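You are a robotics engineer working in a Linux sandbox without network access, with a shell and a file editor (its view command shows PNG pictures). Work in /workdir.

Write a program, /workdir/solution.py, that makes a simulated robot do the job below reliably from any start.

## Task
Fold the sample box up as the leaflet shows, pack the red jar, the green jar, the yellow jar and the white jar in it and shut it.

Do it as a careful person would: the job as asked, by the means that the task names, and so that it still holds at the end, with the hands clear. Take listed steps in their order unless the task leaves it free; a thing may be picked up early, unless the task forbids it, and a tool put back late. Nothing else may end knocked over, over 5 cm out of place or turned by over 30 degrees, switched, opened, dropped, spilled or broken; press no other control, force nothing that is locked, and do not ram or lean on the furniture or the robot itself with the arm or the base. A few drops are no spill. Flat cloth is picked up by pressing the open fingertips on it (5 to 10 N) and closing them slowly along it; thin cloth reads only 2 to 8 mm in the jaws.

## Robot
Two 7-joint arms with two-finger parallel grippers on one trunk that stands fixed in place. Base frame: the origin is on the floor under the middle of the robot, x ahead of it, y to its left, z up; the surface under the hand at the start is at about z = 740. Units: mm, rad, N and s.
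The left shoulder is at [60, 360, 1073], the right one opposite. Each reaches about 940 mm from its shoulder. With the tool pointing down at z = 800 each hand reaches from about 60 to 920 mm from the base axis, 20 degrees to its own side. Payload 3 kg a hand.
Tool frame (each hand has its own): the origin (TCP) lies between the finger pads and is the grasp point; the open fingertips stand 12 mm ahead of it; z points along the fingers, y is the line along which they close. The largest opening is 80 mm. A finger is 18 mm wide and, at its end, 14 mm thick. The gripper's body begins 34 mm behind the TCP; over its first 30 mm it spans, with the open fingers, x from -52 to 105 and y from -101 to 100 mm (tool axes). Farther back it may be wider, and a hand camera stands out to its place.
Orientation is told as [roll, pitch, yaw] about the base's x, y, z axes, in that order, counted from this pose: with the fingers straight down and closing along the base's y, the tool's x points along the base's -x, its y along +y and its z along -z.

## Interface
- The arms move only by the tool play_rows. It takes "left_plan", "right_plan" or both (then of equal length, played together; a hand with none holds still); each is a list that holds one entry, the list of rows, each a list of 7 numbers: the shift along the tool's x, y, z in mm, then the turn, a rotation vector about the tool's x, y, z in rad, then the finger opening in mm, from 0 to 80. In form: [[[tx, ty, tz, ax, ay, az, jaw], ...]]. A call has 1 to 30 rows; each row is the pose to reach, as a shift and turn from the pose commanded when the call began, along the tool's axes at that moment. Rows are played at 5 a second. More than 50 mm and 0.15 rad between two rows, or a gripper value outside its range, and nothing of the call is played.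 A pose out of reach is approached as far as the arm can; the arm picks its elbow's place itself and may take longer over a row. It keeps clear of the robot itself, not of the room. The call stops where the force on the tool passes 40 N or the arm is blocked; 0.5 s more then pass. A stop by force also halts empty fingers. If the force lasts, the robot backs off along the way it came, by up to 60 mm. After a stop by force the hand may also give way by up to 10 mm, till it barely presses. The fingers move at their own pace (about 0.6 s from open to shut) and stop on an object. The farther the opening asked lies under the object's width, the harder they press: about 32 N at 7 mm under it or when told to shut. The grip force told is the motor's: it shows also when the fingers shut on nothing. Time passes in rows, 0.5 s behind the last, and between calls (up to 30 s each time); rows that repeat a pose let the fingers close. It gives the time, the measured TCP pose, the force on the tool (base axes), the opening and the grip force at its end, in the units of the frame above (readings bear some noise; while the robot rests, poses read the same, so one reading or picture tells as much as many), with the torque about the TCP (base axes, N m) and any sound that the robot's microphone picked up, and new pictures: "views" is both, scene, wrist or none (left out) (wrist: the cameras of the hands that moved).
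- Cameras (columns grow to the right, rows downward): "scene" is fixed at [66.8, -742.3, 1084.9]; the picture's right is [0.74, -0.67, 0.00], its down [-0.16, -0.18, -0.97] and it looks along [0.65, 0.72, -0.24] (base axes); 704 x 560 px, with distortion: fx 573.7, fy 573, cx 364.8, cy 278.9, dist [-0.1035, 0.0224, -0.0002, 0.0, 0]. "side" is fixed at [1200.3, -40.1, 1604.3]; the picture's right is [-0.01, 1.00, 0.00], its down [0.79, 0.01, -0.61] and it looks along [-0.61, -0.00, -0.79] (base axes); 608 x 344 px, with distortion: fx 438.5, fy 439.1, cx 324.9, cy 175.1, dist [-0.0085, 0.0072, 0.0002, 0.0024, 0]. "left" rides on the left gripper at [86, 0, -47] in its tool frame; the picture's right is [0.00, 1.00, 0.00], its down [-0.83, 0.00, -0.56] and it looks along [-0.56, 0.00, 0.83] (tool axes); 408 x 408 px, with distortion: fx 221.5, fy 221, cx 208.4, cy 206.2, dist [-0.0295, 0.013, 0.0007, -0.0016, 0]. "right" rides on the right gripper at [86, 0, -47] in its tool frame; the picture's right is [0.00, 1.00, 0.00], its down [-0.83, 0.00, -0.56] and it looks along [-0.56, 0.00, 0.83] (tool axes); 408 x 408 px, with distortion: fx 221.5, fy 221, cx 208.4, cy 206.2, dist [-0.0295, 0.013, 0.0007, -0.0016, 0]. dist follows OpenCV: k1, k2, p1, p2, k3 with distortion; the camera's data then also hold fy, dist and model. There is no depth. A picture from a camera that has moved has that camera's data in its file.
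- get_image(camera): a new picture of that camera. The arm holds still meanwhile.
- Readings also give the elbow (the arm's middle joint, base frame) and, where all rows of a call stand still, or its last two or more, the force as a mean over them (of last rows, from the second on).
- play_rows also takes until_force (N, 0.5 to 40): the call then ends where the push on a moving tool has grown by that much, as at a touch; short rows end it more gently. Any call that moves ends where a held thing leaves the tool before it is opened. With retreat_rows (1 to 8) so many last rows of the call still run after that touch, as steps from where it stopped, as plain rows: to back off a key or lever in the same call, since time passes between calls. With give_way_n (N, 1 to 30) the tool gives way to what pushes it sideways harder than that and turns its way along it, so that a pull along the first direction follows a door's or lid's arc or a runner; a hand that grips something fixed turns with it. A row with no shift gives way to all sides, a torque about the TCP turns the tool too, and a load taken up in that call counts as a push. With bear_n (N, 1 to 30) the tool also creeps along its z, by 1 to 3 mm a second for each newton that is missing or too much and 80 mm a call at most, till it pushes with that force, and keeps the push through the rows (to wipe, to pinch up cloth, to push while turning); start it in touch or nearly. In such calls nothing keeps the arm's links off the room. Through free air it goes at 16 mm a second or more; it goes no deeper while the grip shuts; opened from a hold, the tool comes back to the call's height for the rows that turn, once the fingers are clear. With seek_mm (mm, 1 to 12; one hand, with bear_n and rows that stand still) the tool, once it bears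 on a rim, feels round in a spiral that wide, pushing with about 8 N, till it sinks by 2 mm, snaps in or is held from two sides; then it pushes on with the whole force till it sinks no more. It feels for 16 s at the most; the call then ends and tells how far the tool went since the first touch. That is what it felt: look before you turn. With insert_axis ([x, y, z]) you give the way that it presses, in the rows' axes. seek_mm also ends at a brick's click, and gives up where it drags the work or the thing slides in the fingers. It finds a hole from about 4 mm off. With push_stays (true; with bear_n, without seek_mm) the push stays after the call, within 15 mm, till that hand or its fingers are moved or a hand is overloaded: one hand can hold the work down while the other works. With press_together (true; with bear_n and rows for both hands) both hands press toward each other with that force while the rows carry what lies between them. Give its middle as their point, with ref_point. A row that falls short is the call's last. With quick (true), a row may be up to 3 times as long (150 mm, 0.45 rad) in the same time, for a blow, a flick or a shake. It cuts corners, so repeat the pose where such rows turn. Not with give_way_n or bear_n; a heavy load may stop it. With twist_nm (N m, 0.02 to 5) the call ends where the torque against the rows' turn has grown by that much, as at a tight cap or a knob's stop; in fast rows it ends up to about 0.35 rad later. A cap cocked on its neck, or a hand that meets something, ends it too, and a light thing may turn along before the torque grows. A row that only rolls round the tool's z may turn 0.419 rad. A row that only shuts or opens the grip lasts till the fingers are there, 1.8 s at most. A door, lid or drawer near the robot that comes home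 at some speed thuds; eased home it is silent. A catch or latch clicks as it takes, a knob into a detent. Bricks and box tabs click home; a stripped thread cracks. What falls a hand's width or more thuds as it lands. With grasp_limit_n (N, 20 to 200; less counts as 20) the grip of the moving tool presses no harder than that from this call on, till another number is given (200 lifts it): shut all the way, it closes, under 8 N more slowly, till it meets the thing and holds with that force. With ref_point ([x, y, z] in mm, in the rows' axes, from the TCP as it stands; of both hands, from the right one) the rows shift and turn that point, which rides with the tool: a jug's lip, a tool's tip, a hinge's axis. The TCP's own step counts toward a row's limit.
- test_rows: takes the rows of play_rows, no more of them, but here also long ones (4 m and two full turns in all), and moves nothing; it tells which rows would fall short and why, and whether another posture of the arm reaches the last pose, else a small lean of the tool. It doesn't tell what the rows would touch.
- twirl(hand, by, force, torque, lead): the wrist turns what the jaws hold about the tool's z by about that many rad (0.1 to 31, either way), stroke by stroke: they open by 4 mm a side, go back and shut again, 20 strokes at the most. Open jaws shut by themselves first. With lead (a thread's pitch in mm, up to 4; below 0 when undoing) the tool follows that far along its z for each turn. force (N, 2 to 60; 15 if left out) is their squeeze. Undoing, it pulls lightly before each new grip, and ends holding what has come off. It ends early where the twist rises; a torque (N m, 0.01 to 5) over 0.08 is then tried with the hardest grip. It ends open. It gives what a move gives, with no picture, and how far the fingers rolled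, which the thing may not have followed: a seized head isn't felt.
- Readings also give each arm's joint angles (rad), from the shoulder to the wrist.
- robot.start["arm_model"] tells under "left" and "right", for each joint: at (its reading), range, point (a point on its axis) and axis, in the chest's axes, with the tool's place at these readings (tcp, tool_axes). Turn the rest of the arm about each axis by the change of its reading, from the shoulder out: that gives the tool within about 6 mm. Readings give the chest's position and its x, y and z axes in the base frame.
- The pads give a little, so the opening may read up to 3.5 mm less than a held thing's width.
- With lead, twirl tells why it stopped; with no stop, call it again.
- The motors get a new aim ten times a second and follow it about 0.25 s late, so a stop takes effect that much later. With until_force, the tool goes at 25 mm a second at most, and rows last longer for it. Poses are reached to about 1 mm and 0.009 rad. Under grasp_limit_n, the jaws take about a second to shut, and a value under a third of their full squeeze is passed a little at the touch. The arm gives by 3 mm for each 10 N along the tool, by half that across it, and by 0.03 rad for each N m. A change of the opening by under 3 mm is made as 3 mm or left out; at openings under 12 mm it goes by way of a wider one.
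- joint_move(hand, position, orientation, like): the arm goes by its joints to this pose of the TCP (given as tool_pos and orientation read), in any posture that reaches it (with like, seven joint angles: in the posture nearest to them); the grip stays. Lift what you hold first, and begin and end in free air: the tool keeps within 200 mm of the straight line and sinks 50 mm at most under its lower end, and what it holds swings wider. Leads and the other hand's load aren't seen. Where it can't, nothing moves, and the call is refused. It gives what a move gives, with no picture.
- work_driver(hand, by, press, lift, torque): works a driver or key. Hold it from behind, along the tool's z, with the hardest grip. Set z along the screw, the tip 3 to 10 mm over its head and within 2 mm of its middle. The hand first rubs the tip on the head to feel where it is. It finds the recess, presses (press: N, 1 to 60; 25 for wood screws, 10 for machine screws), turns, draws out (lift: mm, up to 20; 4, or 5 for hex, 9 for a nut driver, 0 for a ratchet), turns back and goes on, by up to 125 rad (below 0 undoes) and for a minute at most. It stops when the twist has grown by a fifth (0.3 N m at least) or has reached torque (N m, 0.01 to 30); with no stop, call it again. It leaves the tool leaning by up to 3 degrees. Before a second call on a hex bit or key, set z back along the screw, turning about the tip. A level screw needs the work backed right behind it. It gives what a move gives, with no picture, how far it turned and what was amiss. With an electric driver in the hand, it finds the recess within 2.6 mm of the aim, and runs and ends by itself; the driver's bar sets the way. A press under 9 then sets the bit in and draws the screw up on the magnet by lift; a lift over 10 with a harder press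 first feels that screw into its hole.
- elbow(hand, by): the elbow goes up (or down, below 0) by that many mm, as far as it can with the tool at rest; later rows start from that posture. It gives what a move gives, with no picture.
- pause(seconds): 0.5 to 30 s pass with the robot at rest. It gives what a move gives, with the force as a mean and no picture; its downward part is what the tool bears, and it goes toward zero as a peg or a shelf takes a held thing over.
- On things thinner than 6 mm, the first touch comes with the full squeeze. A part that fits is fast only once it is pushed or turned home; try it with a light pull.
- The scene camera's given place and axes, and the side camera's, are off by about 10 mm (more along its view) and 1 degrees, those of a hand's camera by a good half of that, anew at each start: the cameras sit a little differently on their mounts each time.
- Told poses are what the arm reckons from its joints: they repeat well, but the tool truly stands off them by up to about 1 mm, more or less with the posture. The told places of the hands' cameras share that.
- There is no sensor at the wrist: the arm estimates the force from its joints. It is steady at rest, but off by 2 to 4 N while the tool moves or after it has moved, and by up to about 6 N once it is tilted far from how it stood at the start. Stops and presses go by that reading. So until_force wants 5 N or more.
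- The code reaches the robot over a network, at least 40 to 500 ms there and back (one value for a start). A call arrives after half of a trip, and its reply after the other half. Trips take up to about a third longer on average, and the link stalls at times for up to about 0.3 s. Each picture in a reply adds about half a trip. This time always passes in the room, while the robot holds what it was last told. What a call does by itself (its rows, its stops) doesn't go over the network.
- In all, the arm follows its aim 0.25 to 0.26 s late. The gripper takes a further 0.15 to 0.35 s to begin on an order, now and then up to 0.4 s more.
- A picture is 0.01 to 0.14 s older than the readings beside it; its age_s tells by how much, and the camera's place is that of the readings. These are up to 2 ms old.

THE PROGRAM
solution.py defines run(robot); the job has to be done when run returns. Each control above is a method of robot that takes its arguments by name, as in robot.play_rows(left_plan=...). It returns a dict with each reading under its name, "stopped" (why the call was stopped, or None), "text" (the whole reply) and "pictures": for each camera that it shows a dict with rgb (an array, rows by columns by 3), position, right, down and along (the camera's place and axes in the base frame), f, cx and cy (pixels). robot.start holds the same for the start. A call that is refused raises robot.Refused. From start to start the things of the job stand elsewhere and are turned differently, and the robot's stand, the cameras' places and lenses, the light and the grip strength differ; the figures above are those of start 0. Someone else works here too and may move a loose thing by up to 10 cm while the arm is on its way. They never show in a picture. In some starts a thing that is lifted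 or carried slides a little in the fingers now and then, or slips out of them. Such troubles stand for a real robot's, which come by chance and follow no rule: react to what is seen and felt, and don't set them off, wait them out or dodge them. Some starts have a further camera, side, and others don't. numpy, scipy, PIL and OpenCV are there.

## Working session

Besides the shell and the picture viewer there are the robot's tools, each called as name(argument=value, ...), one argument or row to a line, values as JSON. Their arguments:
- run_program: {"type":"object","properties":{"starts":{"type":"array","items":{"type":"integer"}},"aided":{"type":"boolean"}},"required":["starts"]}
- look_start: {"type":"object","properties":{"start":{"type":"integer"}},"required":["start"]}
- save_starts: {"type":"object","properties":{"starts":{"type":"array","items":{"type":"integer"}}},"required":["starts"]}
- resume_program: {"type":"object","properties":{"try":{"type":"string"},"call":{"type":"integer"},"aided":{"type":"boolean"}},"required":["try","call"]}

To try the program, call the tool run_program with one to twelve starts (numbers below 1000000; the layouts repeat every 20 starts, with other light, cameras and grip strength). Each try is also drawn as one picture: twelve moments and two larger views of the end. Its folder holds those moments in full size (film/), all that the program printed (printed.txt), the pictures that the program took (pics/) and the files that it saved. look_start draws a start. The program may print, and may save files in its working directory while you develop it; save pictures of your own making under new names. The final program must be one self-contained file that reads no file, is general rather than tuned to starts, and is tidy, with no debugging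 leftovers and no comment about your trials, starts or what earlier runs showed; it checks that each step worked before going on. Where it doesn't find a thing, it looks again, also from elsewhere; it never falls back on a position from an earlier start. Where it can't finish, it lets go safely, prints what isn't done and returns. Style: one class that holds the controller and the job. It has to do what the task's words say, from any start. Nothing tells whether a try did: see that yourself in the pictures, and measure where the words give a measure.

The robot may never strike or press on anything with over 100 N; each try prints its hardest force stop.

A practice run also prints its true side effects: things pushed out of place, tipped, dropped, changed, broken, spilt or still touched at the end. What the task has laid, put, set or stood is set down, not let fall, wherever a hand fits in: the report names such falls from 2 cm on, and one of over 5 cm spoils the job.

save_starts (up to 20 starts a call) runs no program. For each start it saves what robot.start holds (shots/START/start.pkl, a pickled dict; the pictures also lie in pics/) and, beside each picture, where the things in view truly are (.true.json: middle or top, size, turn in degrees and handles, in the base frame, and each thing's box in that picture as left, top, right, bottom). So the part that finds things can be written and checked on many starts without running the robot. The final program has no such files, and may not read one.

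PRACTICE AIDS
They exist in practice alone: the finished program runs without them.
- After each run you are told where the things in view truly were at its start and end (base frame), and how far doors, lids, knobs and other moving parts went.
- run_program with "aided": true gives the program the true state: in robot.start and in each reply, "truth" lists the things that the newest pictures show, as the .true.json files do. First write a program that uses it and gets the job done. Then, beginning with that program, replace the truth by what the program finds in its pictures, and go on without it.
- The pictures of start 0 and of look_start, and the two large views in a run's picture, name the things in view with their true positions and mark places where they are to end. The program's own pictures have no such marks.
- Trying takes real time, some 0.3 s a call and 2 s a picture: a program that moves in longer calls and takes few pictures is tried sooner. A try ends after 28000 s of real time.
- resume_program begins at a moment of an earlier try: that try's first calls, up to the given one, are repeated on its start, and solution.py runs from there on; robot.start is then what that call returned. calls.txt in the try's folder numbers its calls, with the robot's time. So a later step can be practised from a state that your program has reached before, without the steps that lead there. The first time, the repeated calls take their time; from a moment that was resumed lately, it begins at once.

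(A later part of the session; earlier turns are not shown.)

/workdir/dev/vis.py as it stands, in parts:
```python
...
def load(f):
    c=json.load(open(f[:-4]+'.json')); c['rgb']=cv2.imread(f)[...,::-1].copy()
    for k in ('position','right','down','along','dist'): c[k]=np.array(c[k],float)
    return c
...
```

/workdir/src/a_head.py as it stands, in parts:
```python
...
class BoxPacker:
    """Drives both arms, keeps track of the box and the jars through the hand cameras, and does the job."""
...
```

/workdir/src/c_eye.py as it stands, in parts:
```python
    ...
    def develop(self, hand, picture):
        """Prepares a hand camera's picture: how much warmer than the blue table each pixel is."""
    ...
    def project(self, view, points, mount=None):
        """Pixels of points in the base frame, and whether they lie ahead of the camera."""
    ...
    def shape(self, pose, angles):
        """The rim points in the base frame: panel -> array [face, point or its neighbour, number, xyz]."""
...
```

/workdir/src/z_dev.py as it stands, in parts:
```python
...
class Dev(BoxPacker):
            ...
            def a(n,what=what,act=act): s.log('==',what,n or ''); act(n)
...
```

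```bash
cd /workdir && cat src/d_job.py
```

```text
    # ------------------------------------------------------------------ placing the box

    def rolled(self):
        return self.angles['front'] > 70

    def loose_jars(self):
        return {name: place for name, place in self.jars.items() if not self.is_packed(name)}

    def make_room(self, *needs):
        """Slides the box to where both arms reach it and nothing is in the hands' way.

        Each need is (how far the work reaches out beyond the box's middle, from Y, to Y).
        """
        for _ in range(5):
            edge, depth = self.free_table()
            x, y = max(520, edge + 115), self.pose[1]
            clear_ahead = 140 if self.rolled() else 260
            for _ in range(2):
                far_out, leftward, reach = (0, -85, 735) if self.rolled() else (125, 150, 745)
                lowest = SHOULDER['left'][1] - leftward - np.sqrt(max(reach ** 2 - (x + far_out - SHOULDER['left'][0]) ** 2, 0))
                highest = min([-25] + [jar[1] - clear_ahead for jar in self.loose_jars().values() if abs(jar[0] - x) < 230])
                y = max(min(self.pose[1], highest - 5), lowest + 5)
                ys = y - self.cells[0, :, 1]
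                limit = min(depth[(ys > a) & (ys < b)].min() - out for out, a, b in (*needs, (172, -215, 215), (142, 215, 320)))
                x = max(min(max(520, edge + 115), limit - 6), edge + 80)
            target = vec(x, y, 180)
            self.clear_way(target)
            off = self.pose - target
            if -30 < off[0] < np.clip(limit - x, 6, 30) and abs(off[1]) < 9 and abs(off[2]) < 3.5:
                return
            self.slide(target)
        raise RuntimeError('the box does not slide into place')

    def in_the_way(self, place, target):
        """Whether a jar at this place would meet the box on its way to the target, or the hands at work there."""
        point = vec(*place, TABLE)
        x, y, _ = np.abs(self.to_box(point, target) - 60 * Y)
        if x < 182 and y < (185 if self.rolled() else 308):
            return True
        for f in np.linspace(0.1, 1, 10):
            x, y, _ = self.to_box(point, self.pose + f * (target - self.pose))
            reaches = [(90, -80)] if self.rolled() else [(138, -133), (83, -191)]
            if any(np.hypot(max(abs(x) - half, 0), max(end - y, 0)) < JAR_RADIUS + 3 and y < 340 for half, end in reaches):
                return True
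        return False

    def clear_way(self, target):
        """Sets the jars that are in the way aside."""
        edge, _ = self.free_table()
        names = [name for name, place in self.loose_jars().items() if self.in_the_way(place, target)]
        for name in names:
            spots = [vec(x, y) for x in np.arange(max(edge + 70, 400), 700, 20) for y in np.arange(0, 500, 20)]
            spots.sort(key=lambda spot: np.linalg.norm(spot - self.jars[name]))
            spot = next((spot for spot in spots if not self.in_the_way(spot - (0, 45), target)
                         and all(np.linalg.norm(spot - place) > 85 for other, place in self.jars.items() if other != name)), None)
            if spot is None:
                raise RuntimeError(f'there is no room to set the {name} jar aside')
            self.set_down(spot, self.pick_up(name), lift=45)
        if names:
            self.look()

    def slide(self, target):
        """Presses on both ends of the box and draws it over the table."""
        points = {'left': vec(0, -73, WALL) if self.rolled() else vec(0, -165, CARD), 'right': vec(0, 160, CARD)}
        tools = {'left': self.within_reach('left', points['left'], lean(0, -8) @ FRONT), 'right': lean(0, 4) @ BACK}

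        def ways(poses, up):
            return {hand: [self.at(points[hand] + Z * up, tools[hand], self.foot(tools[hand]), 0, pose) for pose in poses]
                    for hand in HANDS}
        self.move(ways([self.pose], 60))
        self.check_unmoved(*HANDS)
        self.move(ways([self.pose], 6), step=15)
        self.move(ways([self.pose], -4), step=2, rest=1)
        way = target - self.pose
        lag = np.clip(way * 0.3, (-3, -2, -1), (3, 2, 1))       # the arms give a little
        poses = [self.pose + f * (way + lag) for f in np.linspace(0.2, 1, 5)]
        self.move(ways(poses, -4), step=7, rest=1)
        self.move(ways(poses[-1:], 12), step=8)
        self.pose = target
        self.look()

    # ------------------------------------------------------------------ folding one panel

    def find_edge(self, hand, edge, outward, tool):
        """Feels for a flat panel's free edge with the side of the closed fingertips; gives where it is."""
        foot = self.foot(tool, toward=-outward)
        sunk = (tool @ (foot - self.foot(tool)))[2]
        outside = edge + 8 * outward + sunk * Z
        self.go(hand, self.at(outside + 30 * Z, tool, foot, 0))
        self.go(hand, self.at(outside + 4 * Z, tool, foot), step=10)
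        on_table = self.go(hand, self.at(outside - 2 * Z, tool, foot), step=1, until_force=5)
        outside[2] = np.clip(self.aimed(hand, foot)[2] - sunk + 0.7, -0.5, 1.5) + sunk if on_table else 0.5 + sunk
        self.go(hand, self.at(outside, tool, foot), step=1)
        if not self.touch(hand, self.at(outside - 16 * outward, tool, foot)):
            raise RuntimeError("a panel's edge was not felt")
        return self.aimed(hand, foot)

    def lift_edge(self, hand, edge, outward, length, tool, top, press, creep=0.06, dwell=3):
        """Presses against a flat panel's edge and lifts it by friction, so that it stays a little off the table."""
        foot = self.foot(tool, toward=-outward)
        found = self.find_edge(hand, edge, outward, tool)
        crease = found - length * outward
        self.go(hand, self.at(found - press * outward, tool, foot), step=2)
        self.go(hand, [self.at(crease + (length - press - creep * a) * swing(outward, a)[0], tool, foot)
                       for a in np.arange(2, top + 0.1, 3)], step=8, rest=5 * dwell)
        self.go(hand, self.shifted(hand, 22 * outward + 4 * Z), step=8)
        return found

    def bend(self, name, place, length, tool, goal, radius, dwell=7):
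        """Bends a panel that stands off the table over to `goal` degrees with the right hand and lets it spring back."""
        outward, start = PANELS[name][2], self.angles[name]
        foot, crease = self.foot(tool, toward=-outward), vec(*place, CARD / 2)
        floor = 2 + (tool @ (foot - self.foot(tool)))[2]
        drop = max(crease[2] + length * np.sin(np.radians(min(start, 16))) - floor, 1)

        def point(a):
            along, normal = swing(outward, a)
            if a >= 90:
                return crease + radius * along + 1.5 * normal
            return (crease + (length - np.interp(a, (40, 80), (2.5, 0))) * along + np.interp(a, (40, 80), (0, 1.5)) * normal
                    - Z * np.interp(a, (16, 30, 90), (drop, max(drop, 12), length - radius)))
        outside = point(start) + 11 * outward
        outside[2] = floor if start < 24 else outside[2] - 2
        self.go('right', self.at(outside * (1, 1, 0) + 75 * Z, tool, foot, 0))
        self.go('right', self.at(outside + 20 * Z, tool, foot))
        self.go('right', self.at(outside, tool, foot), step=8)
        if start < 24 and self.touch('right', self.at(outside - 15 * outward, tool, foot)):
            crease += outward * ((self.aimed('right', foot) - crease) @ outward - length * np.cos(np.radians(15)))
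        first = 15 if start < 24 else start - 3
        self.go('right', [self.at(point(a), tool, foot) for a in np.linspace(first, goal, int((goal - first) / 6) + 2)], step=10)
        self.wait(dwell)
        self.go('right', [self.at(point(a), tool, foot) for a in np.linspace(goal, 0.45 * goal, 6)], step=14)
        self.go('right', self.shifted('right', 6 * outward + 45 * Z))
        self.angles[name] = max(start, 0.63 * (goal - 12))

    def crease(self, name, place, length, tool, goal, radius, dwell=7, lifting_tool=None):
        """Lifts a panel off the table if it still lies flat, and bends it over."""
        outward = PANELS[name][2]
        if self.angles[name] < 10:
            edge, lifting_tool = vec(*place, 0) + length * outward, tool if lifting_tool is None else lifting_tool
            self.go('right', self.at(edge + 10 * outward + 85 * Z, lifting_tool, jaw=0))
            self.lift_edge('right', edge, outward, length, lifting_tool, top=40, press=4.3)
            self.angles[name] = 17
        self.bend(name, place, length, tool, goal, radius, dwell)

    # ------------------------------------------------------------------ the leaflet's steps

    def start_side(self, side, sign):
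        self.make_room(*[(245, 0, 130)] * (sign < 0))
        self.hold('left', (0, -60, CARD), lean(0, -14) @ FRONT, 80, 25)
        self.go('right', self.at((sign * 150, 110, 100), lean(0, 12) @ BACK, jaw=0))
        self.crease(side + ' side', (sign * 86.5, 55), 53.5, lean(0, 12) @ BACK, 62, 43, dwell=4)

    def stand_side(self, side, sign, attempt):
        self.make_room(*[(245, -45, 60)] * (sign < 0))
        self.hold('left', (0, -165, CARD), lean(0, -12) @ FRONT, 80, 22)
        self.bend(side + ' side', (sign * 86.5, 0), 53.5, lean(0, 4) @ BACK, 138 + 6 * attempt, 43)

    def fold_ears(self, end, sy):
        """Sweeps both ears at one end of the standing sides inward, while the other hand holds the other end."""
        self.make_room()
        if sy > 0:
            hand = 'right'
            self.hold('left', (0, -165, CARD), lean(0, -12) @ FRONT, 80, 22)
        else:
            hand = 'left'
            self.hold('right', (0, 170, CARD), lean(0, 12) @ BACK, 80, 22)
        fingers = np.array([(9 * a, 14 * b, 0) for a in (-1, 1) for b in (-1, 1)])
        for name, sx in ((f'far {end} ear', -1), (f'near {end} ear', 1)):
            def pose(a, up=0, sx=sx):
                along, normal = (turn(Z, sx * sy * a) @ way for way in (sy * Y, sx * X))
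                tool = lean(sx * np.interp(a, (45, 100), (17, 0)), sy * np.interp(a, (-10, 40), (8, 16))) @ NEAR
                corners = fingers @ tool.T
                height = np.interp(a, (30, 60, 100), (5, 9, 18)) + up - corners[:, 2].min()
                return self.at(vec(sx * 88, sy * 73.2, height) + 38 * along + (1.5 - (corners @ normal).min()) * normal, tool, jaw=0)
            if self.angles[name] < 70:
                self.go(hand, pose(-18, 75))
                self.go(hand, pose(-18), step=15)
                self.go(hand, [pose(a) for a in np.linspace(-5, 150, 20)], step=12)
                self.wait(6)
                self.go(hand, [pose(a) for a in np.linspace(150, 72, 7)], step=14)
                self.go(hand, pose(72, 70))
                self.angles[name] = 87

    def pinch_near_side(self):
        """Takes the near side between the right hand's fingers and holds it upright."""
        def pose(a, back=0, jaw=None):
            tilt = lean(90 - a, 0)
            tool = tilt @ lean(0, 30) @ BACK
            return self.at(vec(86.5, 40, 1.5) + 30.5 * tilt[:, 2] - back * tool[:, 2], tool, jaw=jaw)
        start = min(self.angles['near side'], 89)
        self.go('right', pose(start, 70, 36))
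        self.check_unmoved('right')
        self.go('right', pose(start), step=15)
        if not 1 < self.grip('right', 0) < 7:
            raise RuntimeError('the near side is not between the fingers')
        self.go('right', [pose(a) for a in np.linspace(start, 89, 5)], rest=2)

    def roll_front(self):
        """Raises the front wall against the ears and rolls the inner wall over them."""
        self.make_room()
        self.go('left', self.at((48, -215, 110), NEAR, jaw=0))
        self.pinch_near_side()
        tab = self.shape(vec(0, 0, 0), self.angles)['near tab'][0, 0].mean(axis=0) - TABLE * Z
        ahead = 0
        if tab[2] < 20:
            found = self.lift_edge('left', vec(48, -191, 0), -Y, 113, NEAR, top=53, press=2, creep=0.1, dwell=2)
            ahead = np.clip(found[1] + 189.5, -3, 3)
            self.go('left', self.at((48, -215, 85), NEAR))

        def pose(x, y, z, jaw):
            """The outer face of the finger that is nearer to the box's middle."""
            return self.at((x, y + ahead, z), NEAR, vec(0, -jaw / 2 - 14, 12), jaw)
        self.go('left', pose(48, -203, 70, 0))
        self.go('left', pose(48, -200, 14, 0), step=12)
        way = []
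        for a in range(16, 73, 4):
            _, y, z = vec(0, -76.5, -15.5) + (114 - 0.05 * a) * swing(-Y, a)[0]
            way.append(pose(48, y, z, np.interp(a, (32, 60), (0, 56))))
        self.go('left', way, step=8)
        self.go('left', [pose(np.interp(y, (-110, -40), (48, 0)), y, z, 56) for y, z in (
            (-92, 94), (-76, 97), (-62, 97), (-50, 93), (-40, 86), (-30, 76), (-24, 68), (-20, 61))], step=5)
        for a in range(8, 65, 8):       # one finger presses the inner wall down, the other comes up behind the front wall
            along, normal = swing(Y, -a)
            _, inside, z = vec(0, -73, WALL) + np.interp(a, (8, 56), (38, 46)) * along - 2 * normal
            outside = -78.5 - np.interp(a, (16, 32), (10, 0))
            self.go('left', self.at((0, (inside + outside) / 2 + ahead - 1, z), NEAR, jaw=inside - outside), step=3, rest=2)
        for jaw in (23, 19, 15, 11, 0):
            width = max(jaw, 10)
            self.go('left', self.at((0, -79.5 + width / 2 + ahead, z + 0.08 * (27 - width)), NEAR, jaw=jaw), step=3, rest=3)
        width = self.reading['left_gripper_width']
        self.wait(3)
        self.grip('left', 40)
        self.go('left', self.shifted('left', 90 * Z))
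        self.grip('right', 36)
        position, orientation = self.aim['right']
        self.go('right', (position - 90 * orientation[:, 2], orientation, None))
        self.angles.update({'front': 90, 'top': 80, 'inner': 100, 'near side': 89, 'far side': 89,
                            'near front ear': 90, 'far front ear': 90})
        if not 6 < width < 14:
            raise RuntimeError('the inner wall did not close on the front wall')

    def lock_tabs(self, attempt):
        """Presses on the rolled wall till the inner wall's tabs click into their slots."""
        self.hold('left', (0, -73, WALL), FRONT, 70, 11 + 6 * attempt)
        self.wait(1)
        self.angles.update(top=90, inner=90)

    def hold_lid(self):
        self.hold('left', (0, 152, CARD), lean(0, -18) @ FRONT, 50, 25)

    def fold_wing(self, side, sign, attempt):
        self.make_room(*[(236, 205, 305)] * (sign < 0))
        self.hold_lid()
        self.crease(side + ' wing', (sign * 82, 243), 45.5, lean(0, 20) @ BACK, 158 + 4 * attempt, 32)

    def fold_flap(self, attempt):
        self.make_room()
        self.hold_lid()
        self.go('right', self.at((0, 335, 120), lean(0, 10) @ BACK, jaw=0))
        self.crease('flap', (0, 272.5), 44.5, lean(0, 20) @ BACK, 122 + 8 * attempt, 33, lifting_tool=NEAR)

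    # ------------------------------------------------------------------ the jars

    def is_packed(self, name):
        if name not in self.jars or not self.rolled():
            return False
        x, y, _ = self.to_box(vec(*self.jars[name], TABLE))
        return abs(x) < 68 and abs(y) < 56

    def find_jars(self, names):
        """Looks for these jars afresh, from one place after another till all are found."""
        for name in names:
            self.jars.pop(name, None)
        for place in ((540, 230), (self.pose[0], self.pose[1] + 90), (680, 260), (440, 400), (640, 80)):
            self.map_table(self.look_down({'left': place}, 330))
            if all(name in self.jars for name in names):
                return
        raise RuntimeError('a jar is not to be seen')

    def grip_for(self, name):
        """The left hand's orientation (base frame) in which its fingers keep clearest of the other jars."""
        place = self.jars[name]

        def room(yaw):
            fingers = [place + s * 35 * turn(Z, yaw)[:2, 0] for s in (-1, 1)]
            gaps = [np.linalg.norm(finger - other) for finger in fingers for key, other in self.jars.items() if key != name]
            return min(gaps + [48]) - 0.02 * abs(yaw - 10)
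        tool = turn(Z, max(range(-30, 151, 10), key=room) + 180 - self.pose[2]) @ FRONT
        return turn(Z, self.pose[2]) @ self.within_reach('left', self.to_box(vec(*place, TABLE)), tool)

    def pick_up(self, name):
        """Takes a jar from the table with the left hand; gives the orientation that it is held in."""
        self.rise(125)
        for _ in range(5):
            if name not in self.jars:
                self.find_jars([name])
            tool, expected = self.grip_for(name), self.jars[name]
            self.go('left', (vec(*expected, TABLE + 135), tool, 60), rest=1)
            view, = self.photos(['left'])
            self.jars.pop(name)
            self.map_table([view])
            if name in self.jars and np.linalg.norm(self.jars[name] - expected) < 15:
                break
        else:
            raise RuntimeError(f'the {name} jar is not where it was seen')
        tool, place = self.grip_for(name), vec(*self.jars[name], TABLE + 22)
        self.go('left', [(place + Z * up, tool, 60) for up in (80, 32)], step=25)
        if self.touch('left', (place, tool, 60), force=8) or not 34 < self.grip('left', 0) < 42:
            self.jars.pop(name)
            raise RuntimeError(f'the {name} jar is not between the fingers')
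        self.carried = name
        return tool

    def set_down(self, place, tool, floor=0, lift=0):
        """Carries the held jar to a place, lowers it till it stands, and lets go."""
        spot = vec(*place, TABLE + 22 + floor)
        position, orientation = self.aim['left']
        height = max(position[2], TABLE + 22 + lift)
        self.go('left', [(vec(*position[:2], height), orientation, 0), (vec(*place, height), tool, 0)], step=25)
        stands = self.touch('left', (spot - 3 * Z, tool, 0), force=7)
        if stands and self.aim['left'][0][2] > spot[2] + 16:
            self.go('left', (vec(*place, height), tool, 0), step=15)
            raise RuntimeError(f'something is under the {self.carried} jar')
        self.jars[self.carried], self.carried = vec(*place), None
        self.go('left', self.shifted('left', 0.7 * Z))
        self.grip('left', 47)
        self.go('left', self.shifted('left', 90 * Z), step=25)

    def pack(self, name):
        others = [self.to_box(vec(*self.jars[other], TABLE))[:2] for other in JARS if other != name and self.is_packed(other)]

        def room(slot):
            fingers = [slot + (s * 30, 0) for s in (-1, 1)]
            return min([min(np.linalg.norm(slot - other) - 44, *(np.linalg.norm(f - other) - 28 for f in fingers)) for other in others] + [0])
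        slots = [vec(x, y) for y in (26, -22) for x in (-32, 32)] + [vec(x, y) for y in range(-34, 39, 6) for x in range(-40, 41, 5)]
        slot = max(slots, key=room)
        tool = self.pick_up(name)
        if tool[2, 2] > -0.997:         # held aslant, far out: bring it nearer and take it anew
            toward = SHOULDER['left'] - self.jars[name]
            spots = (self.jars[name] + turn(Z, a)[:2, :2] @ toward * f for f in (0.12, 0.2, 0.3) for a in (0, -30, -60))
            spot = max(spots, key=lambda s: min([np.linalg.norm(s - p) for n, p in self.jars.items() if n != name] + [80]))
            self.set_down(spot, tool, lift=45)
            self.pick_up(name)
        self.set_down(self.to_base(vec(*slot, 0))[:2], turn(Z, self.pose[2]) @ FRONT, floor=CARD, lift=72)

    def check_packed(self):
        """Looks into the box from above and keeps as packed only the jars that are seen there."""
        self.jars = self.loose_jars()
        self.rise(140)
        self.go('left', self.at((0, 10, 190), FRONT, jaw=80), rest=1)
        self.map_table(self.photos(['left']))

    # ------------------------------------------------------------------ shutting the lid

    def crease_back_wall(self):
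        """Lifts the lid by its flap till the back wall has taken a set and stays off the table."""
        flap = self.angles['flap']

        def pose(a, bow=0, back=0, jaw=None):
            tool = turn(X, a + bow + flap - 90) @ NEAR
            point = vec(0, 76.5, 1.5) + sum(length * swing(Y, b)[0] for length, b in ((53, a), (143, a + bow), (22, a + bow + flap)))
            return self.at(point - back * tool[:, 2], tool, jaw=jaw)
        self.go('right', pose(0, back=90, jaw=40))
        self.go('right', pose(0), step=20)
        if not 1 < self.grip('right', 0) < 7:
            raise RuntimeError('the flap is not between the fingers')
        self.go('right', [pose(a, min(11, 0.4 * a)) for a in range(4, 65, 4)], step=20)
        self.wait(5)
        if self.reading['right_gripper_width'] < 1:
            raise RuntimeError('the flap slipped from the fingers')
        self.go('right', [pose(56, 11), pose(48, 11), pose(50), pose(42), pose(34)], step=20)
        self.grip('right', 50)
        self.go('right', pose(34, back=50))
        self.go('right', self.shifted('right', 80 * Y, jaw=0))

    def behind_lid(self, point, normal, slant, jaw):
        """Puts the right hand's leading fingertip against the lid's outer face."""
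        tool = lean(0, slant) @ NEAR
        middle = vec(0, jaw / 2 + 7, 12)
        return self.at(point + normal * 7 * abs(tool[:, 1] @ normal), tool, middle, jaw)

    def cupping(self, gap):
        """The wide open right hand: one finger behind the back wall, the other on the lid, open by `gap` degrees."""
        a = np.radians(gap)
        slant = gap + np.degrees(np.arcsin((1.5 - 1.8 * np.sin(a) + 10.5 * np.cos(a)) / 80))
        return self.at((0, 78.3, 44), lean(0, slant) @ NEAR, vec(0, -40, 12), 80)

    def raise_lid(self):
        """Pushes the lid up from behind till the back wall stands, then on over the box."""
        def rising(a, radius, slant=48, jaw=0):
            along, normal = swing(Y, a)
            return self.behind_lid(vec(0, 76.5, 1.5) + radius * along + 1.5 * normal, normal, slant, jaw)

        def closing(gap):
            along, normal = swing(Y, 180 - gap)
            point = vec(0, 76.5, 54.5) + np.interp(gap, (55, 90), (86, 119)) * along + 1.5 * normal
            return self.behind_lid(point, normal, np.interp(gap, (55, 90), (61, 55)), 80)
        self.go('right', [rising(30, 250), rising(22, 215), rising(22, 180)])
        self.go('right', [rising(a, np.interp(a, (40, 90), (180, 172)), np.interp(a, (50, 90), (48, 55)), np.interp(a, (50, 90), (0, 80)))
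                          for a in np.linspace(26, 90, 13)], step=15)
        self.go('right', [closing(gap) for gap in range(90, 59, -6)], step=15)
        self.go('right', [self.cupping(gap) for gap in (55, 50, 45, 40, 36, 32)], step=5)

    def tuck_flap(self, tool):
        """Bends the flap in with the left hand, lowers it behind the front wall, and presses the lid home."""
        def pushing(gap, droop):
            along, normal = swing(Y, 180 + droop)
            edge = vec(0, 76.5, 54.5) + 143 * swing(Y, 180 - gap)[0]
            return self.at(edge + 26 * along + (1.5 + 9 * abs(tool[:, 0] @ normal)) * normal, tool, jaw=70)
        self.aim['left'] = self.measured('left')
        self.go('left', [self.shifted('left', (0, -5, 12)), self.shifted('left', (0, -45, 20))], step=10)
        self.aim['left'] = self.measured('left')
        self.go('right', [self.cupping(gap) for gap in (28, 24)], step=5)
        position, orientation, _ = pushing(24, 36)
        self.go('left', [(position - 25 * turn(Z, self.pose[2])[:, 1], orientation, None), pushing(24, 36)], step=10)
        self.go('left', [pushing(24, droop) for droop in (42, 48, 54, 60, 66, 72, 78, 82, 86)], step=5)
        gaps = (22, 20, 18, 16.5, 15.5)
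        self.move({'left': [pushing(gap, np.interp(gap, (15.5, 24), (88, 86))) for gap in gaps],
                   'right': [self.cupping(gap) for gap in gaps]}, step=3)
        self.go('left', [self.shifted('left', (0, -12, 2)), self.shifted('left', (0, -60, 30))], step=6)
        if self.go('right', [self.cupping(gap) for gap in (12, 8, 5, 3)], step=2, until_force=22):
            raise RuntimeError('the lid catches on something')
        self.go('right', [self.cupping(gap) for gap in (1.5, 0.3)], step=2, until_force=20)
        self.wait(5)
        self.go('right', [self.shifted('right', (0, 3, 3)), self.shifted('right', (0, 10, 60))], step=4)

    def shut(self):
        flat = self.angles['back'] < 15
        if flat:
            self.make_room()
        tool = lean(0, -70) @ BACK      # nearly level, so that the lid can come down over the hand
        self.rise(270)
        self.take_posture('left', self.at((0, -150, 270), tool), wrist=(1.6, 1.1, 0.7))
        self.hold('left', (0, -70, WALL), tool, 70, 13)
        self.angles.update(back=max(self.angles['back'], 27))
        if flat:
            self.crease_back_wall()
        else:
            self.go('right', self.at((0, 330, 230), lean(0, 30) @ NEAR, jaw=0))
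        self.raise_lid()
        self.angles.update(back=90, lid=90, flap=88)
        self.tuck_flap(tool)

    def is_shut(self):
        return self.angles['back'] > 80 and self.angles['back'] + self.angles['lid'] > 176

    # ------------------------------------------------------------------ the job

    def steps(self):
        """Each step: what it is for, what does it, what measures the outcome, and whether it is done."""
        def measuring(*groups, **options):
            return lambda: self.look(*groups, **options)

        def above(angle, *creases):
            return lambda: all(self.angles[crease] > angle for crease in creases)
        yield 'find the blank', lambda _: self.survey(), lambda: None, lambda: bool(self.views)
        for side, sign in (('near', 1), ('far', -1)):
            yield (f'lift the {side} side', lambda _, s=(side, sign): self.start_side(*s),
                   measuring([side + ' side']), above(23, side + ' side'))
        for side, sign in (('far', -1), ('near', 1)):
            yield (f'stand the {side} side up', lambda n, s=(side, sign): self.stand_side(*s, n),
                   measuring([side + ' side']), above(70, side + ' side'))
        for end, sign in (('back', 1), ('front', -1)):
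            ears = (f'near {end} ear', f'far {end} ear')
            yield (f'fold the {end} ears in', lambda _, s=(end, sign): self.fold_ears(*s),
                   measuring(['near side'], ['far side'], ears[:1], ears[1:]), above(70, *ears))
        yield ('roll the front wall over the ears', lambda _: self.roll_front(), measuring(['front', 'top', 'inner']),
               lambda: self.rolled() and self.angles['top'] + self.angles['inner'] > 150)
        yield 'lock the tabs', self.lock_tabs, measuring(), lambda: self.clicks >= 2
        for side, sign in (('far', -1), ('near', 1)):
            yield (f'fold the {side} wing', lambda n, s=(side, sign): self.fold_wing(*s, n),
                   measuring([side + ' wing']), above(87, side + ' wing'))
        yield 'fold the flap', self.fold_flap, measuring(['flap']), above(60, 'flap')
        for name in JARS:
            yield (f'pack the {name} jar', lambda _, n=name: self.pack(n),
                   lambda: (self.look(), self.check_packed()), lambda n=name: self.is_packed(n))
        yield 'shut the lid', lambda _: self.shut(), measuring(['back', 'lid'], height=250), self.is_shut

    def run(self):
        steps = list(self.steps())
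        for number, (what, act, measure, done) in enumerate(steps):
            for attempt in range(4):
                if done():
                    break
                for action in (lambda: act(attempt), measure):
                    try:
                        action()
                    except (RuntimeError, self.robot.Refused) as trouble:
                        print(f'{what}: {trouble}')
                        self.let_go()
            if not done():
                self.let_go()
                print('Not done:', '; '.join(step[0] for step in steps[number:]))
                return
        print('The box is folded, packed and shut.')


def run(robot):
    BoxPacker(robot).run()
```

```bash
cd /workdir && dev/G 040; ls runs/040*; ls runs/040*_10*/pics | head -30; cat dev/t_cal.py; cat dev/vis.py | head -40
```

```text
## 040_start10
[0 0s] == find the blank 
[13 16s] survey q0.93 (581,-128,192) err(-1.9,-1.3)y-0.6
[13 16s]   mount (-1.1,4.0,-4.5,0.5,0.1,-0.9) (3.2,-2.2,-9.6,0.5,-0.3,0.4) edge 200.0 depth (424,424,424,424,424,424,816,424,424,424)
[13 16s]   jars r(0,2) g(1,0) y(-1,1) w(1,1)
[13 16s] == lift the near side 
[13 16s]   slide (280,-128,180)
[20 30s]   heard thud
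[23 40s]   SHORT left (-0,19,-0) look 563
[23 40s]   SHORT right (-5,79,-2) look 563
[28 52s]   SHORT left (0,0,-22) look_down 517
[28 52s]   SHORT right (-0,-0,-45) look_down 517
[29 53s]   SHORT left (-298,-237,-132) find_box 539
[29 53s]   SHORT right (-303,-172,-166) find_box 539
[32 56s]   SHORT right (0,0,-44) look_down 517
[33 57s]   SHORT left (-209,-98,-111) find_box 539
[33 57s]   SHORT right (-232,-42,-165) find_box 539
[36 61s]   SHORT right (-0,-0,-43) look_down 517
[37 62s]   SHORT left (-331,-302,-102) find_box 539
[37 62s]   SHORT right (-380,-270,-164) find_box 539
[39 62s] look q0.00 (300,152,183) err(-237.9,-583.4)y176.0 tilt180
[39 62s]   TROUBLE the box is not to be seen
[41 67s]   SHORT right (0,-1,-55) let_go 272
[42 71s]   SHORT left (20,-65,38) look 563
[42 71s]   SHORT right (-7,-97,8) look 563
[47 84s]   SHORT left (-0,0,-47) look_down 517
[47 84s]   SHORT right (-1,-0,-23) look_down 517
[48 84s]   SHORT left (-311,22,-168) find_box 539
[48 84s]   SHORT right (-251,99,-133) find_box 539
[51 88s]   SHORT left (-0,0,-46) look_down 517
[52 89s]   SHORT left (-240,151,-167) find_box 539
[52 89s]   SHORT right (-166,210,-110) find_box 539
[55 93s]   SHORT left (-0,-0,-46) look_down 517
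[56 94s]   SHORT left (-387,-78,-167) find_box 539
[56 94s]   SHORT right (-289,-18,-101) find_box 539
[58 94s] look q0.00 (296,36,183) err(-227.8,-467.7)y176.0 tilt180 ns=0/-0
[58 94s]   TROUBLE the box is not to be seen
[59 98s]   SHORT left (0,-0,-54) let_go 272
[60 100s] == lift the near side 1
[60 100s]   slide (280,-30,180)
[61 102s]   SHORT left (0,-0,-54) slide 1122
[63 102s]   TROUBLE the box has been moved
[81 134s] look q0.00 (944,-80,351) err(783.7,491.7)y-16.0 tilt180 ns=0/-0
[81 134s]   TROUBLE the box is not to be seen
[82 138s]   SHORT left (-14,-1,-27) let_go 272
[83 139s]   SHORT right (-26,-0,-46) let_go 272
[83 139s] == lift the near side 2
[83 139s]   slide (280,-80,180)
[84 140s]   SHORT left (-217,577,256) slide 1122
[84 140s]   SHORT right (-299,-170,247) slide 1122
[86 140s]   TROUBLE the box has been moved
[87 142s]   SHORT left (-23,-2,-45) let_go 272
[88 144s]   SHORT right (-24,1,-46) let_go 272
[89 148s]   SHORT left (-205,501,176) look 563
[89 148s]   SHORT right (-312,-262,171) look 563
[90 148s] look q0.00 (944,-80,351) err(783.7,491.7)y-16.0 tilt180 ns=0/-0
[90 148s]   TROUBLE it found no way there; nothing moved
[91 149s]   SHORT left (-22,-3,-49) let_go 272
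[92 151s]   SHORT right (-25,1,-47) let_go 272
[92 151s] == lift the near side 3
[92 151s]   slide (280,-80,180)
[93 152s]   SHORT left (-194,512,230) slide 1122
[93 152s]   SHORT right (-293,-166,242) slide 1122
[95 152s]   TROUBLE the box has been moved
[96 154s]   SHORT left (-18,-3,-42) let_go 272
[97 155s]   SHORT right (-24,1,-46) let_go 272
[98 156s]   SHORT left (-188,454,159) look 563
[98 156s]   SHORT right (-306,-258,166) look 563
[107 170s]   SHORT right (-4,-7,-0) find_box 539
[109 170s] look q0.00 (968,48,168) err(-753.8,-662.2)y161.0 tilt180 ns=0/-0
[109 170s]   TROUBLE the box is not to be seen
[110 174s]   SHORT left (-14,-0,-27) let_go 272
[111 176s]   SHORT right (-25,-0,-46) let_go 272
[111 176s]   TROUBLE None
[112 176s]   SHORT left (-26,-0,-45) let_go 272
[113 177s]   SHORT right (-25,0,-47) let_go 272
[113 177s] end
## 040_start2
[0 0s] == find the blank 
[14 17s] survey q0.92 (470,-58,180) err(0.1,1.4)y-0.5
[14 17s]   mount (1.1,-3.7,-10.3,0.1,0.2,0.2) (2.1,0.7,12.7,-0.2,1.1,0.0) edge 304.0 depth (772,708,648,660,672,684,700,724,948,948)
[14 17s]   jars r(-0,-0) g(0,1) y(1,-2) w(2,0)
[14 17s] == lift the near side 
[40 66s]   SHORT left (-4,1,-12) perch 523
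[43 68s] look q0.89 (473,-59,181) err(-0.4,1.7)y-0.5 ns=19/19
[43 68s] == lift the near side 1
[60 99s]   SHORT left (-1,0,-11) perch 523
[63 102s] look q0.91 (475,-59,181) err(-0.0,1.7)y-0.2 ns=30/30
[63 102s] == lift the far side 
[63 102s]   slide (429,-59,180)
[75 116s] look q0.89 (432,-59,180) err(-0.1,1.9)y-0.2
[102 164s]   SHORT left (-0,1,-9) perch 523
[105 166s] look q0.87 (432,-59,179) err(0.4,1.5)y0.3 fs=35/35
[105 166s] == stand the far side up 
[119 195s]   SHORT left (0,1,-9) perch 523
[122 198s] look q0.89 (431,-59,179) err(0.2,1.4)y-0.2 fs=79/79
[122 198s] == stand the near side up 
[122 198s]   slide (486,-59,180)
[133 210s] look q0.89 (485,-59,180) err(-0.0,1.3)y0.2
[147 240s]   SHORT left (0,1,-9) perch 523
[150 243s] look q0.90 (488,-59,181) err(-0.6,1.5)y-0.2 ns=77/77
[150 243s] == fold the back ears in 
[169 289s]   SHORT left (0,1,-9) perch 523
[173 295s] look q0.89 (490,-60,181) err(-0.6,2.1)y0.1 fs=75/76 ns=74/74 fbe=86/84 nbe=87/87
[173 295s] == fold the front ears in 
[192 344s]   SHORT right (-0,-1,-8) perch 523
[194 348s] look q0.89 (490,-60,181) err(1.4,2.1)y0.1 fs=75/76 ns=74/75 ffe=87/87 nfe=87/87
[194 348s]   TROUBLE it found no way there; nothing moved
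[196 352s] == roll the front wall over the ears 
[209 373s]   TROUBLE a panel's edge was not felt
[217 386s] look q0.79 (489,-64,181) err(0.1,1.6)y-0.1 fro=3/0 top=-36/0 inn=36/0
[217 386s] == roll the front wall over the ears 1
[231 410s]   TROUBLE a panel's edge was not felt
[238 420s] look q0.79 (489,-69,181) err(0.1,2.1)y-0.2 fro=3/0 top=-36/0 inn=36/1
[238 420s] == roll the front wall over the ears 2
[238 420s]   slide (482,-69,180)
[249 434s] look q0.75 (482,-69,180) err(-0.4,2.1)y0.2 top=-36/-0 inn=36/0
[263 457s]   TROUBLE a panel's edge was not felt
[270 467s] look q0.78 (482,-75,180) err(-0.7,1.7)y0.0 fro=4/0 top=-37/0 inn=37/1
[270 467s] == roll the front wall over the ears 3
[283 490s]   TROUBLE a panel's edge was not felt
[290 500s] look q0.78 (481,-79,180) err(-0.4,1.8)y-0.0 fro=3/-0 top=-36/0 inn=35/0
[290 500s]   TROUBLE None
[292 506s] end
runs/040_start10:
calls.txt
film
film.png
log.txt
pics
printed.txt
solution.py
state_013.pkl
state_039.pkl
state_058.pkl
state_081.pkl
state_090.pkl
state_109.pkl
trace.txt

runs/040_start2:
calls.txt
film
film.png
log.txt
pics
printed.txt
solution.py
state_014.pkl
state_043.pkl
state_063.pkl
state_075.pkl
state_105.pkl
state_122.pkl
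state_133.pkl
state_150.pkl
state_173.pkl
state_194.pkl
state_217.pkl
state_238.pkl
state_249.pkl
state_270.pkl
state_290.pkl
trace.txt
import sys,glob,json,time; sys.path.insert(0,'/workdir/dev')
import numpy as np, cv2
from vis import load
np.set_printoptions(precision=2,suppress=True,linewidth=200)
src=open('/workdir/src/a_head.py').read()+open('/workdir/src/c_eye.py').read()
exec(src)
def mk():
    s=BoxPacker(); s.CELL=4; s.table_warmth={}; s.mount={h:np.zeros(6) for h in HANDS}; s.rim=s.rims(); s.angles={k:0. for k in PANELS}; s.pose=vec(550,-100,180)
    s.cells=np.stack(np.meshgrid(np.arange(200,1000,4.),np.arange(-700,700,4.),indexing='ij'),-1); return s
if __name__=='__main__':
  from lay import truth
  acc=[]
  for n in (4,10,15):
    s=mk(); fs=sorted(f for f in glob.glob(f'runs/039_start{n}/pics/00[1-9]_*.png'))
    P=[load(f) for f in fs]; V=[s.develop(f.split('_')[-1][:-4],p) for f,p in zip(fs,P)]
    t=time.time(); s.search(V[:2]); print(n,s.pose,time.time()-t)
    q=s.fit(V,calibrate=True); b=truth(n)['sample box']; print(q,s.pose,b['centre'],b['yaw']%360,s.mount,time.time()-t)
    U,W=np.meshgrid(np.arange(-200,325,0.3),np.arange(0,150,0.3))
    for v,p in zip(V,P):
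      for sx in (1,-1):
        Q=np.dstack([sx*W,U,0*U+3])@turn(Z,s.pose[2]).T+[*s.pose[:2],740]; px,ah=s.project(v,Q); ok=s.sample(np.ones((408,408)),px)>0.99
        d=Q-v['origin']; r=np.linalg.norm(d,axis=-1); w=ok*(-d[...,2]/r)**6/r**4*(s.sample(cv2.dilate((v['table']|v['card']).astype(np.uint8),np.ones((3,3))),px)>0.5)
        acc.append((s.sample(p['rgb'],px)*w[...,None],w))
  im=(sum(a for a,w in acc)/(sum(w for a,w in acc)[...,None]+1e-30)); im=np.clip((im-90)*2.2,0,255).astype(np.uint8)[...,::-1].copy()
  for k,(_,_,_,o) in PANELS.items():
      for (x,y) in o:
          if x>=0: cv2.circle(im,(int((y+200)/0.3),int(x/0.3)),2,(0,0,255),-1)
  for y in range(-200,325,10): im[::6,int((y+200)/0.3)]=0; y%20 or cv2.putText(im,str(y),(int((y+200)/0.3)+1,12),0,0.4,(0,0,0),1)
  for x in range(0,150,10): im[int(x/0.3),::6]=0; cv2.putText(im,str(x),(0,int(x/0.3)-1),0,0.4,(0,0,0),1)
  cv2.imwrite('/tmp/m.png',im)
import cv2,json,numpy as np
def load(f):
    c=json.load(open(f[:-4]+'.json')); c['rgb']=cv2.imread(f)[...,::-1].copy()
    for k in ('position','right','down','along','dist'): c[k]=np.array(c[k],float)
    return c
def proj(c,P):
    q=(P-c['position'])@np.stack([c['right'],c['down'],c['along']],1)
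    x,y=q[...,0]/q[...,2],q[...,1]/q[...,2]; k1,k2,p1,p2,k3=c['dist']; r=x*x+y*y; g=1+k1*r+k2*r*r+k3*r**3
    return np.stack([c['f']*(x*g+2*p1*x*y+p2*(r+2*x*x))+c['cx'],c['fy']*(y*g+p1*(r+2*y*y)+2*p2*x*y)+c['cy']],-1)
def rect(c,o,u,v,ur,vr,res):
    U,Vv=np.meshgrid(np.arange(*ur,res),np.arange(*vr,res))
    uv=proj(c,np.array(o,float)+U[...,None]*np.array(u,float)+Vv[...,None]*np.array(v,float)).astype(np.float32)
    return cv2.remap(c['rgb'],uv[...,0],uv[...,1],cv2.INTER_CUBIC)
def grid(im,ur,vr,res,st=20):
    im=im.copy()
    for u in range(int(np.ceil(ur[0]/st))*st,int(ur[1]),st):
        x=int((u-ur[0])/res); im[::3,x]=(255,0,0); cv2.putText(im,str(u),(x+1,10),0,0.33,(255,255,0),1)
    for v in range(int(np.ceil(vr[0]/st))*st,int(vr[1]),st):
        y=int((v-vr[0])/res); im[y,::3]=(255,0,0); cv2.putText(im,str(v),(1,y-1),0,0.33,(255,255,0),1)
    return imls: cannot access 'runs/040*_10*/pics': No such file or directory
```

```bash
cd /workdir && ls runs/040_start10/pics | head -12; python3 dev/mont.py 4 408 $(ls runs/040_start10/pics/*.png | head -12 | grep -v -e scene -e side | head -10); cat dev/mont.py; cat dev/lay.py; ls shots | tr '\n' ' '
```

```text
000_left.json
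000_left.png
000_right.json
000_right.png
000_scene.json
000_scene.png
000_side.json
000_side.png
002_left.json
002_left.png
003_right.json
003_right.png
import sys,cv2,numpy as np
# usage: mont.py cols width files...
cols=int(sys.argv[1]); w=int(sys.argv[2]); ims=[]
for f in sys.argv[3:]:
    crop=None
    if ':' in f: f,c=f.split(':'); crop=list(map(int,c.split(',')))
    a=cv2.imread(f)
    if crop: a=a[crop[1]:crop[3],crop[0]:crop[2]]
    a=cv2.resize(a,(w,int(w*a.shape[0]/a.shape[1])),interpolation=cv2.INTER_CUBIC if w>a.shape[1] else cv2.INTER_AREA)
    cv2.putText(a,f.split('/')[-1][:-4],(4,14),0,0.5,(0,0,255),1)
    ims.append(a)
h=max(a.shape[0] for a in ims)
ims=[np.pad(a,((0,h-a.shape[0]),(0,0),(0,0))) for a in ims]
while len(ims)%cols: ims.append(ims[0]*0)
cv2.imwrite('/tmp/m.png',np.vstack([np.hstack(ims[i:i+cols]) for i in range(0,len(ims),cols)]))
import json,glob,numpy as np,cv2,sys,pickle
sys.path.insert(0,'/workdir/dev')
from vis import *
def truth(n):
    T={}
    for f in glob.glob(f'/workdir/shots/{n}/pics/*.true.json'):
        t=json.load(open(f))
        for x in (t if isinstance(t,list) else t.get('things',[])): T[x['name']]=x
    return T
HALF=[(0,-189),(31,-189),(31,-192),(64,-192),(64,-189),(81,-189),(83,-133),(87,-131),(128,-131),(138,-113),(138,-73),(140,-73),(140,73),(138,73),(138,113),(128,131),(87,131),(83,135),(95,143),(110,160),(122,182),(128,184),(128,250),(83,265),(83,272),(80,273),(68,316.5),(0,316.5)]
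OUT=np.array(HALF+[(-x,y) for x,y in HALF[::-1]],float)
if __name__=='__main__':
    tiles=[]
    for n in range(20):
        T=truth(n); res=4.5
        ims=[]
        acc=None
        for cam in ('scene','side','right','left'):
            f=f'/workdir/shots/{n}/pics/000_{cam}.png'
            try: c=load(f)
            except Exception: continue
            U,Vv=np.meshgrid(np.arange(700,-700,-res),np.arange(1200,100,-res)); P=np.stack([Vv,U,0*U+740],-1)
            uv=proj(c,P).astype(np.float32); q=(P-c['position']); ok=(q@c['along']>0.55*np.linalg.norm(q,axis=-1))
            im=cv2.remap(c['rgb'],uv[...,0],uv[...,1],cv2.INTER_LINEAR).astype(float)
            b=(im[...,2]>im[...,0]*1.2+5)&ok
            acc=b if acc is None else acc|b
        im=np.full(acc.shape+(3,),255,np.uint8); im[acc]=(255,210,170)
        px=lambda p:(int((700-p[1])/res),int((1200-p[0])/res))
        b=T['sample box']; a=np.radians(b['yaw']); R=np.array([[np.cos(a),-np.sin(a)],[np.sin(a),np.cos(a)]])
        cv2.fillPoly(im,[np.array([px(p) for p in OUT@R.T+b['centre'][:2]])],(90,150,200))
        s=''
        for j,col in (('red',(0,0,255)),('green',(0,160,0)),('yellow',(0,200,230)),('white',(90,90,90))):
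            if j+' jar' in T: cv2.circle(im,px(T[j+' jar']['centre']),4,col,-1)
        if 'box leaflet' in T:
            l=T['box leaflet']; a=np.radians(l['yaw']); R2=np.array([[np.cos(a),-np.sin(a)],[np.sin(a),np.cos(a)]])
            cv2.polylines(im,[np.array([px(p) for p in np.array([[1,1],[1,-1],[-1,-1],[-1,1]])*np.array(l['size'][:2])/2@R2.T+l['centre'][:2]])],True,(0,0,0),1)
        cv2.circle(im,px((60,360)),int(790/res),(0,0,255),1); cv2.circle(im,px((60,-360)),int(790/res),(0,150,0),1); cv2.circle(im,px((60,-360)),int(300/res),(0,150,0),1)
        cv2.putText(im,f"{n}: {b['centre'][0]:.0f},{b['centre'][1]:.0f} y{b['yaw']%360:.0f}",(3,14),0,0.5,(0,0,0),1); cv2.rectangle(im,(0,0),im.shape[1::-1],(0,0,0))
        tiles.append(im)
    cv2.imwrite('/tmp/m.png',np.vstack([np.hstack(tiles[i:i+5]) for i in range(0,20,5)]))
0 1 10 11 12 13 14 15 16 17 18 19 2 3 4 5 6 7 8 9 
```

View /tmp/m.png

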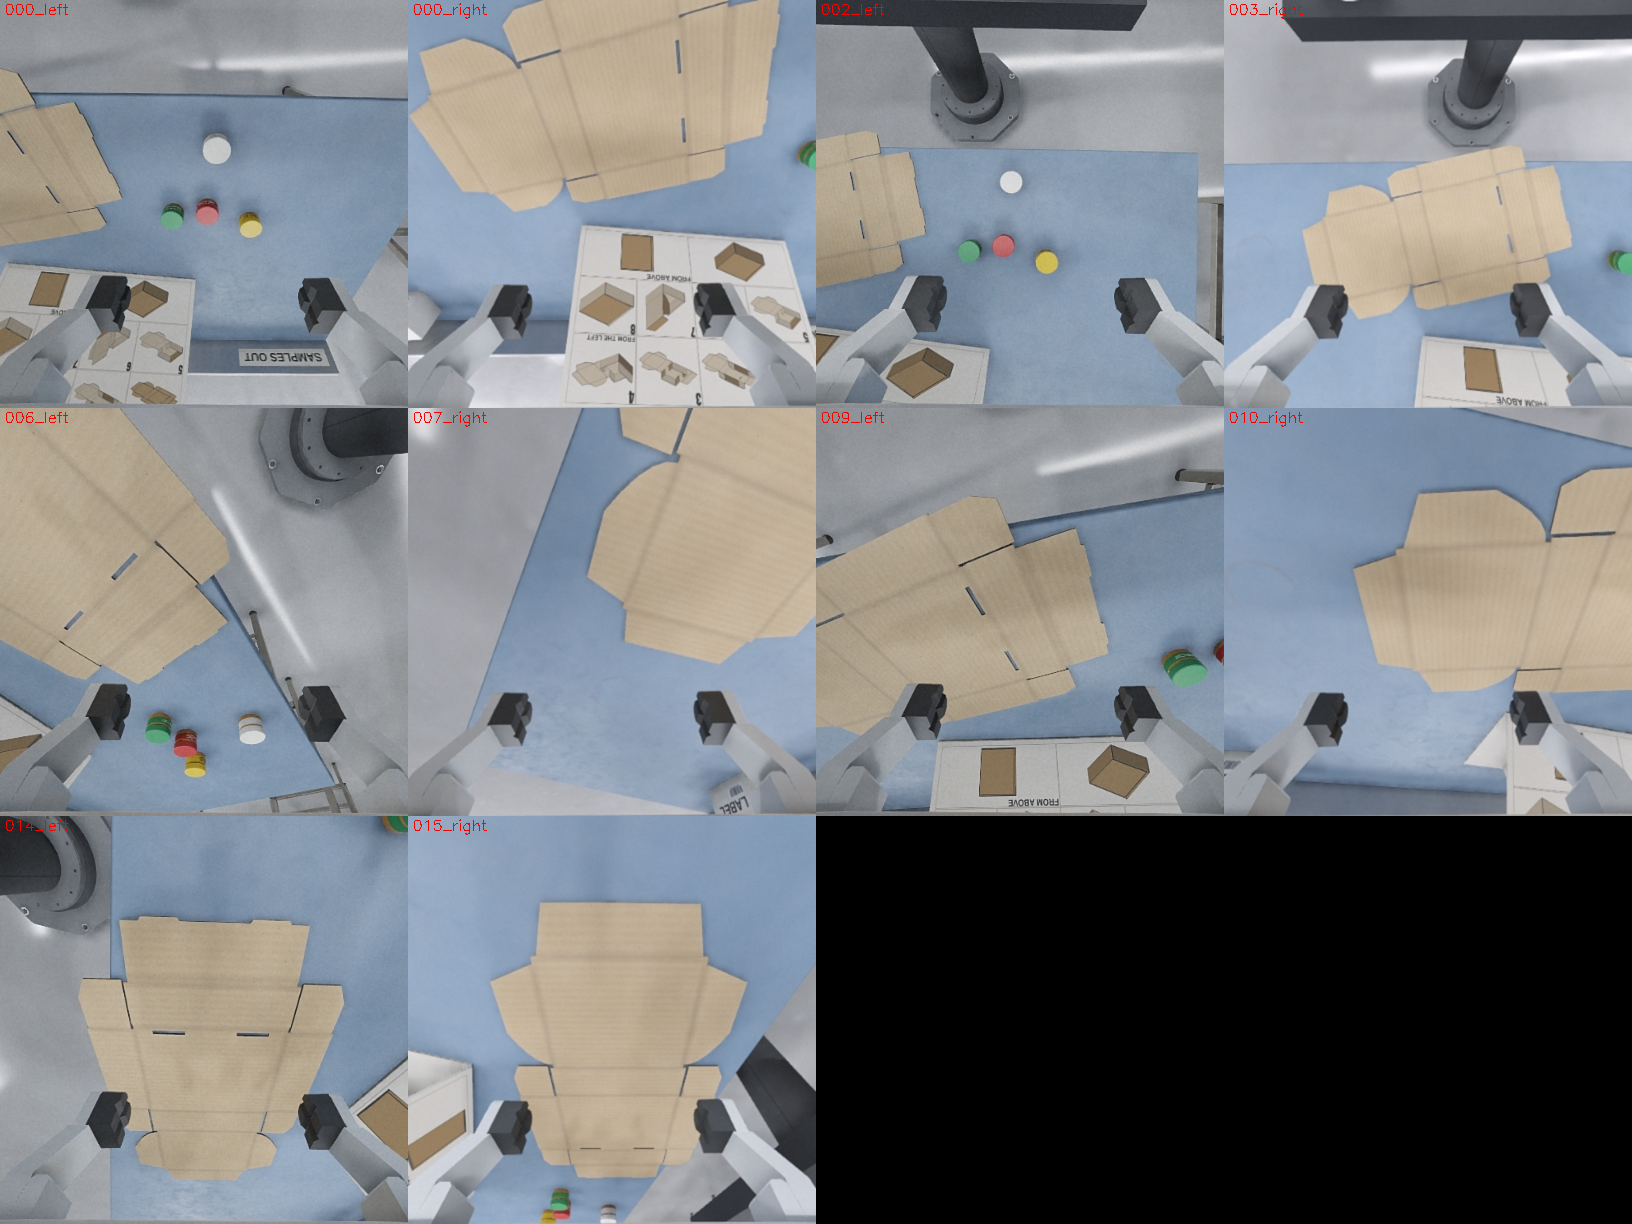

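```bash
cd /workdir && cat > dev/off.py <<'E'
import sys,glob,json,time,pickle; sys.path.insert(0,'/workdir/dev')
import numpy as np, cv2
from vis import load
np.set_printoptions(precision=2,suppress=True,linewidth=200)
exec(''.join(open('/workdir/src/'+f).read() for f in ('a_head.py','b_arm.py','c_eye.py','d_job.py')))
class R:
    start=pickle.load(open('/workdir/shots/0/start.pkl','rb')); Refused=Exception
def mk(state=None):
    s=BoxPacker(R)
    if state:
        for k,v in pickle.load(open(state,'rb')).items(): setattr(s,k,v)
    return s
def views(s,fs):
    V=[]
    for f in fs:
        p=load(f); v=s.develop(f.split('_')[-1][:-4],p); v['rgb']=p['rgb']; v['f']=f; V.append(v)
    return V
def pics(run,a,b): return [f for f in sorted(glob.glob(f'/workdir/runs/{run}/pics/*.png')) if a<=int(f.split('/')[-1].split('_')[0])<=b and ('left' in f or 'right' in f)]
def sheet(ims,cols=4,out='/tmp/m.png'):
    h=max(a.shape[0] for a in ims); w=max(a.shape[1] for a in ims)
    ims=[np.pad(a,((0,h-a.shape[0]),(0,w-a.shape[1]),(0,0))) for a in ims]
    while len(ims)%cols: ims.append(ims[0]*0)
    cv2.imwrite(out,np.vstack([np.hstack(ims[i:i+cols]) for i in range(0,len(ims),cols)]))
def masks(v):
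    im=v['rgb'][...,::-1].copy(); im[v['table']]=(255,80,0); im[v['card']]=(0,140,255); return im
def overlay(s,v,k=2):
    im=cv2.resize(v['rgb'][...,::-1],None,fx=k,fy=k,interpolation=cv2.INTER_CUBIC)
    for n,p in s.shape(s.pose,s.angles).items():
        px,ah=s.project(v,p[1,0])
        for q in px[ah]: cv2.circle(im,tuple(int(x) for x in np.round((q+.5)*k-.5)),1,(0,0,255),-1)
    return im
E
cat > /tmp/t.py <<'E'
import sys; sys.path.insert(0,'/workdir/dev')
from off import *
s=mk(); V=views(s,pics('040_start10',1,15)); print(s.table_warmth)
for v in V: print(v['f'][-13:],np.percentile(v['tint'],[2,15,30,50]))
s2=mk('runs/040_start10/state_013.pkl')
sheet([masks(v) for v in V]+[cv2.cvtColor(s2.bare.astype(np.uint8)*255,cv2.COLOR_GRAY2BGR)])
E
python3 /tmp/t.py
```

```text
{'left': np.float32(-0.08469319), 'right': np.float32(-0.087658465)}
/002_left.png [-0.01 -0.    0.01  0.06]
003_right.png [-0.02  0.    0.04  0.07]
/006_left.png [-0.01  0.01  0.07  0.08]
007_right.png [-0.03 -0.    0.01  0.07]
/009_left.png [-0.01  0.    0.07  0.08]
010_right.png [-0.02 -0.01  0.    0.03]
/014_left.png [-0.02 -0.    0.01  0.06]
015_right.png [-0.01 -0.    0.01  0.06]
```

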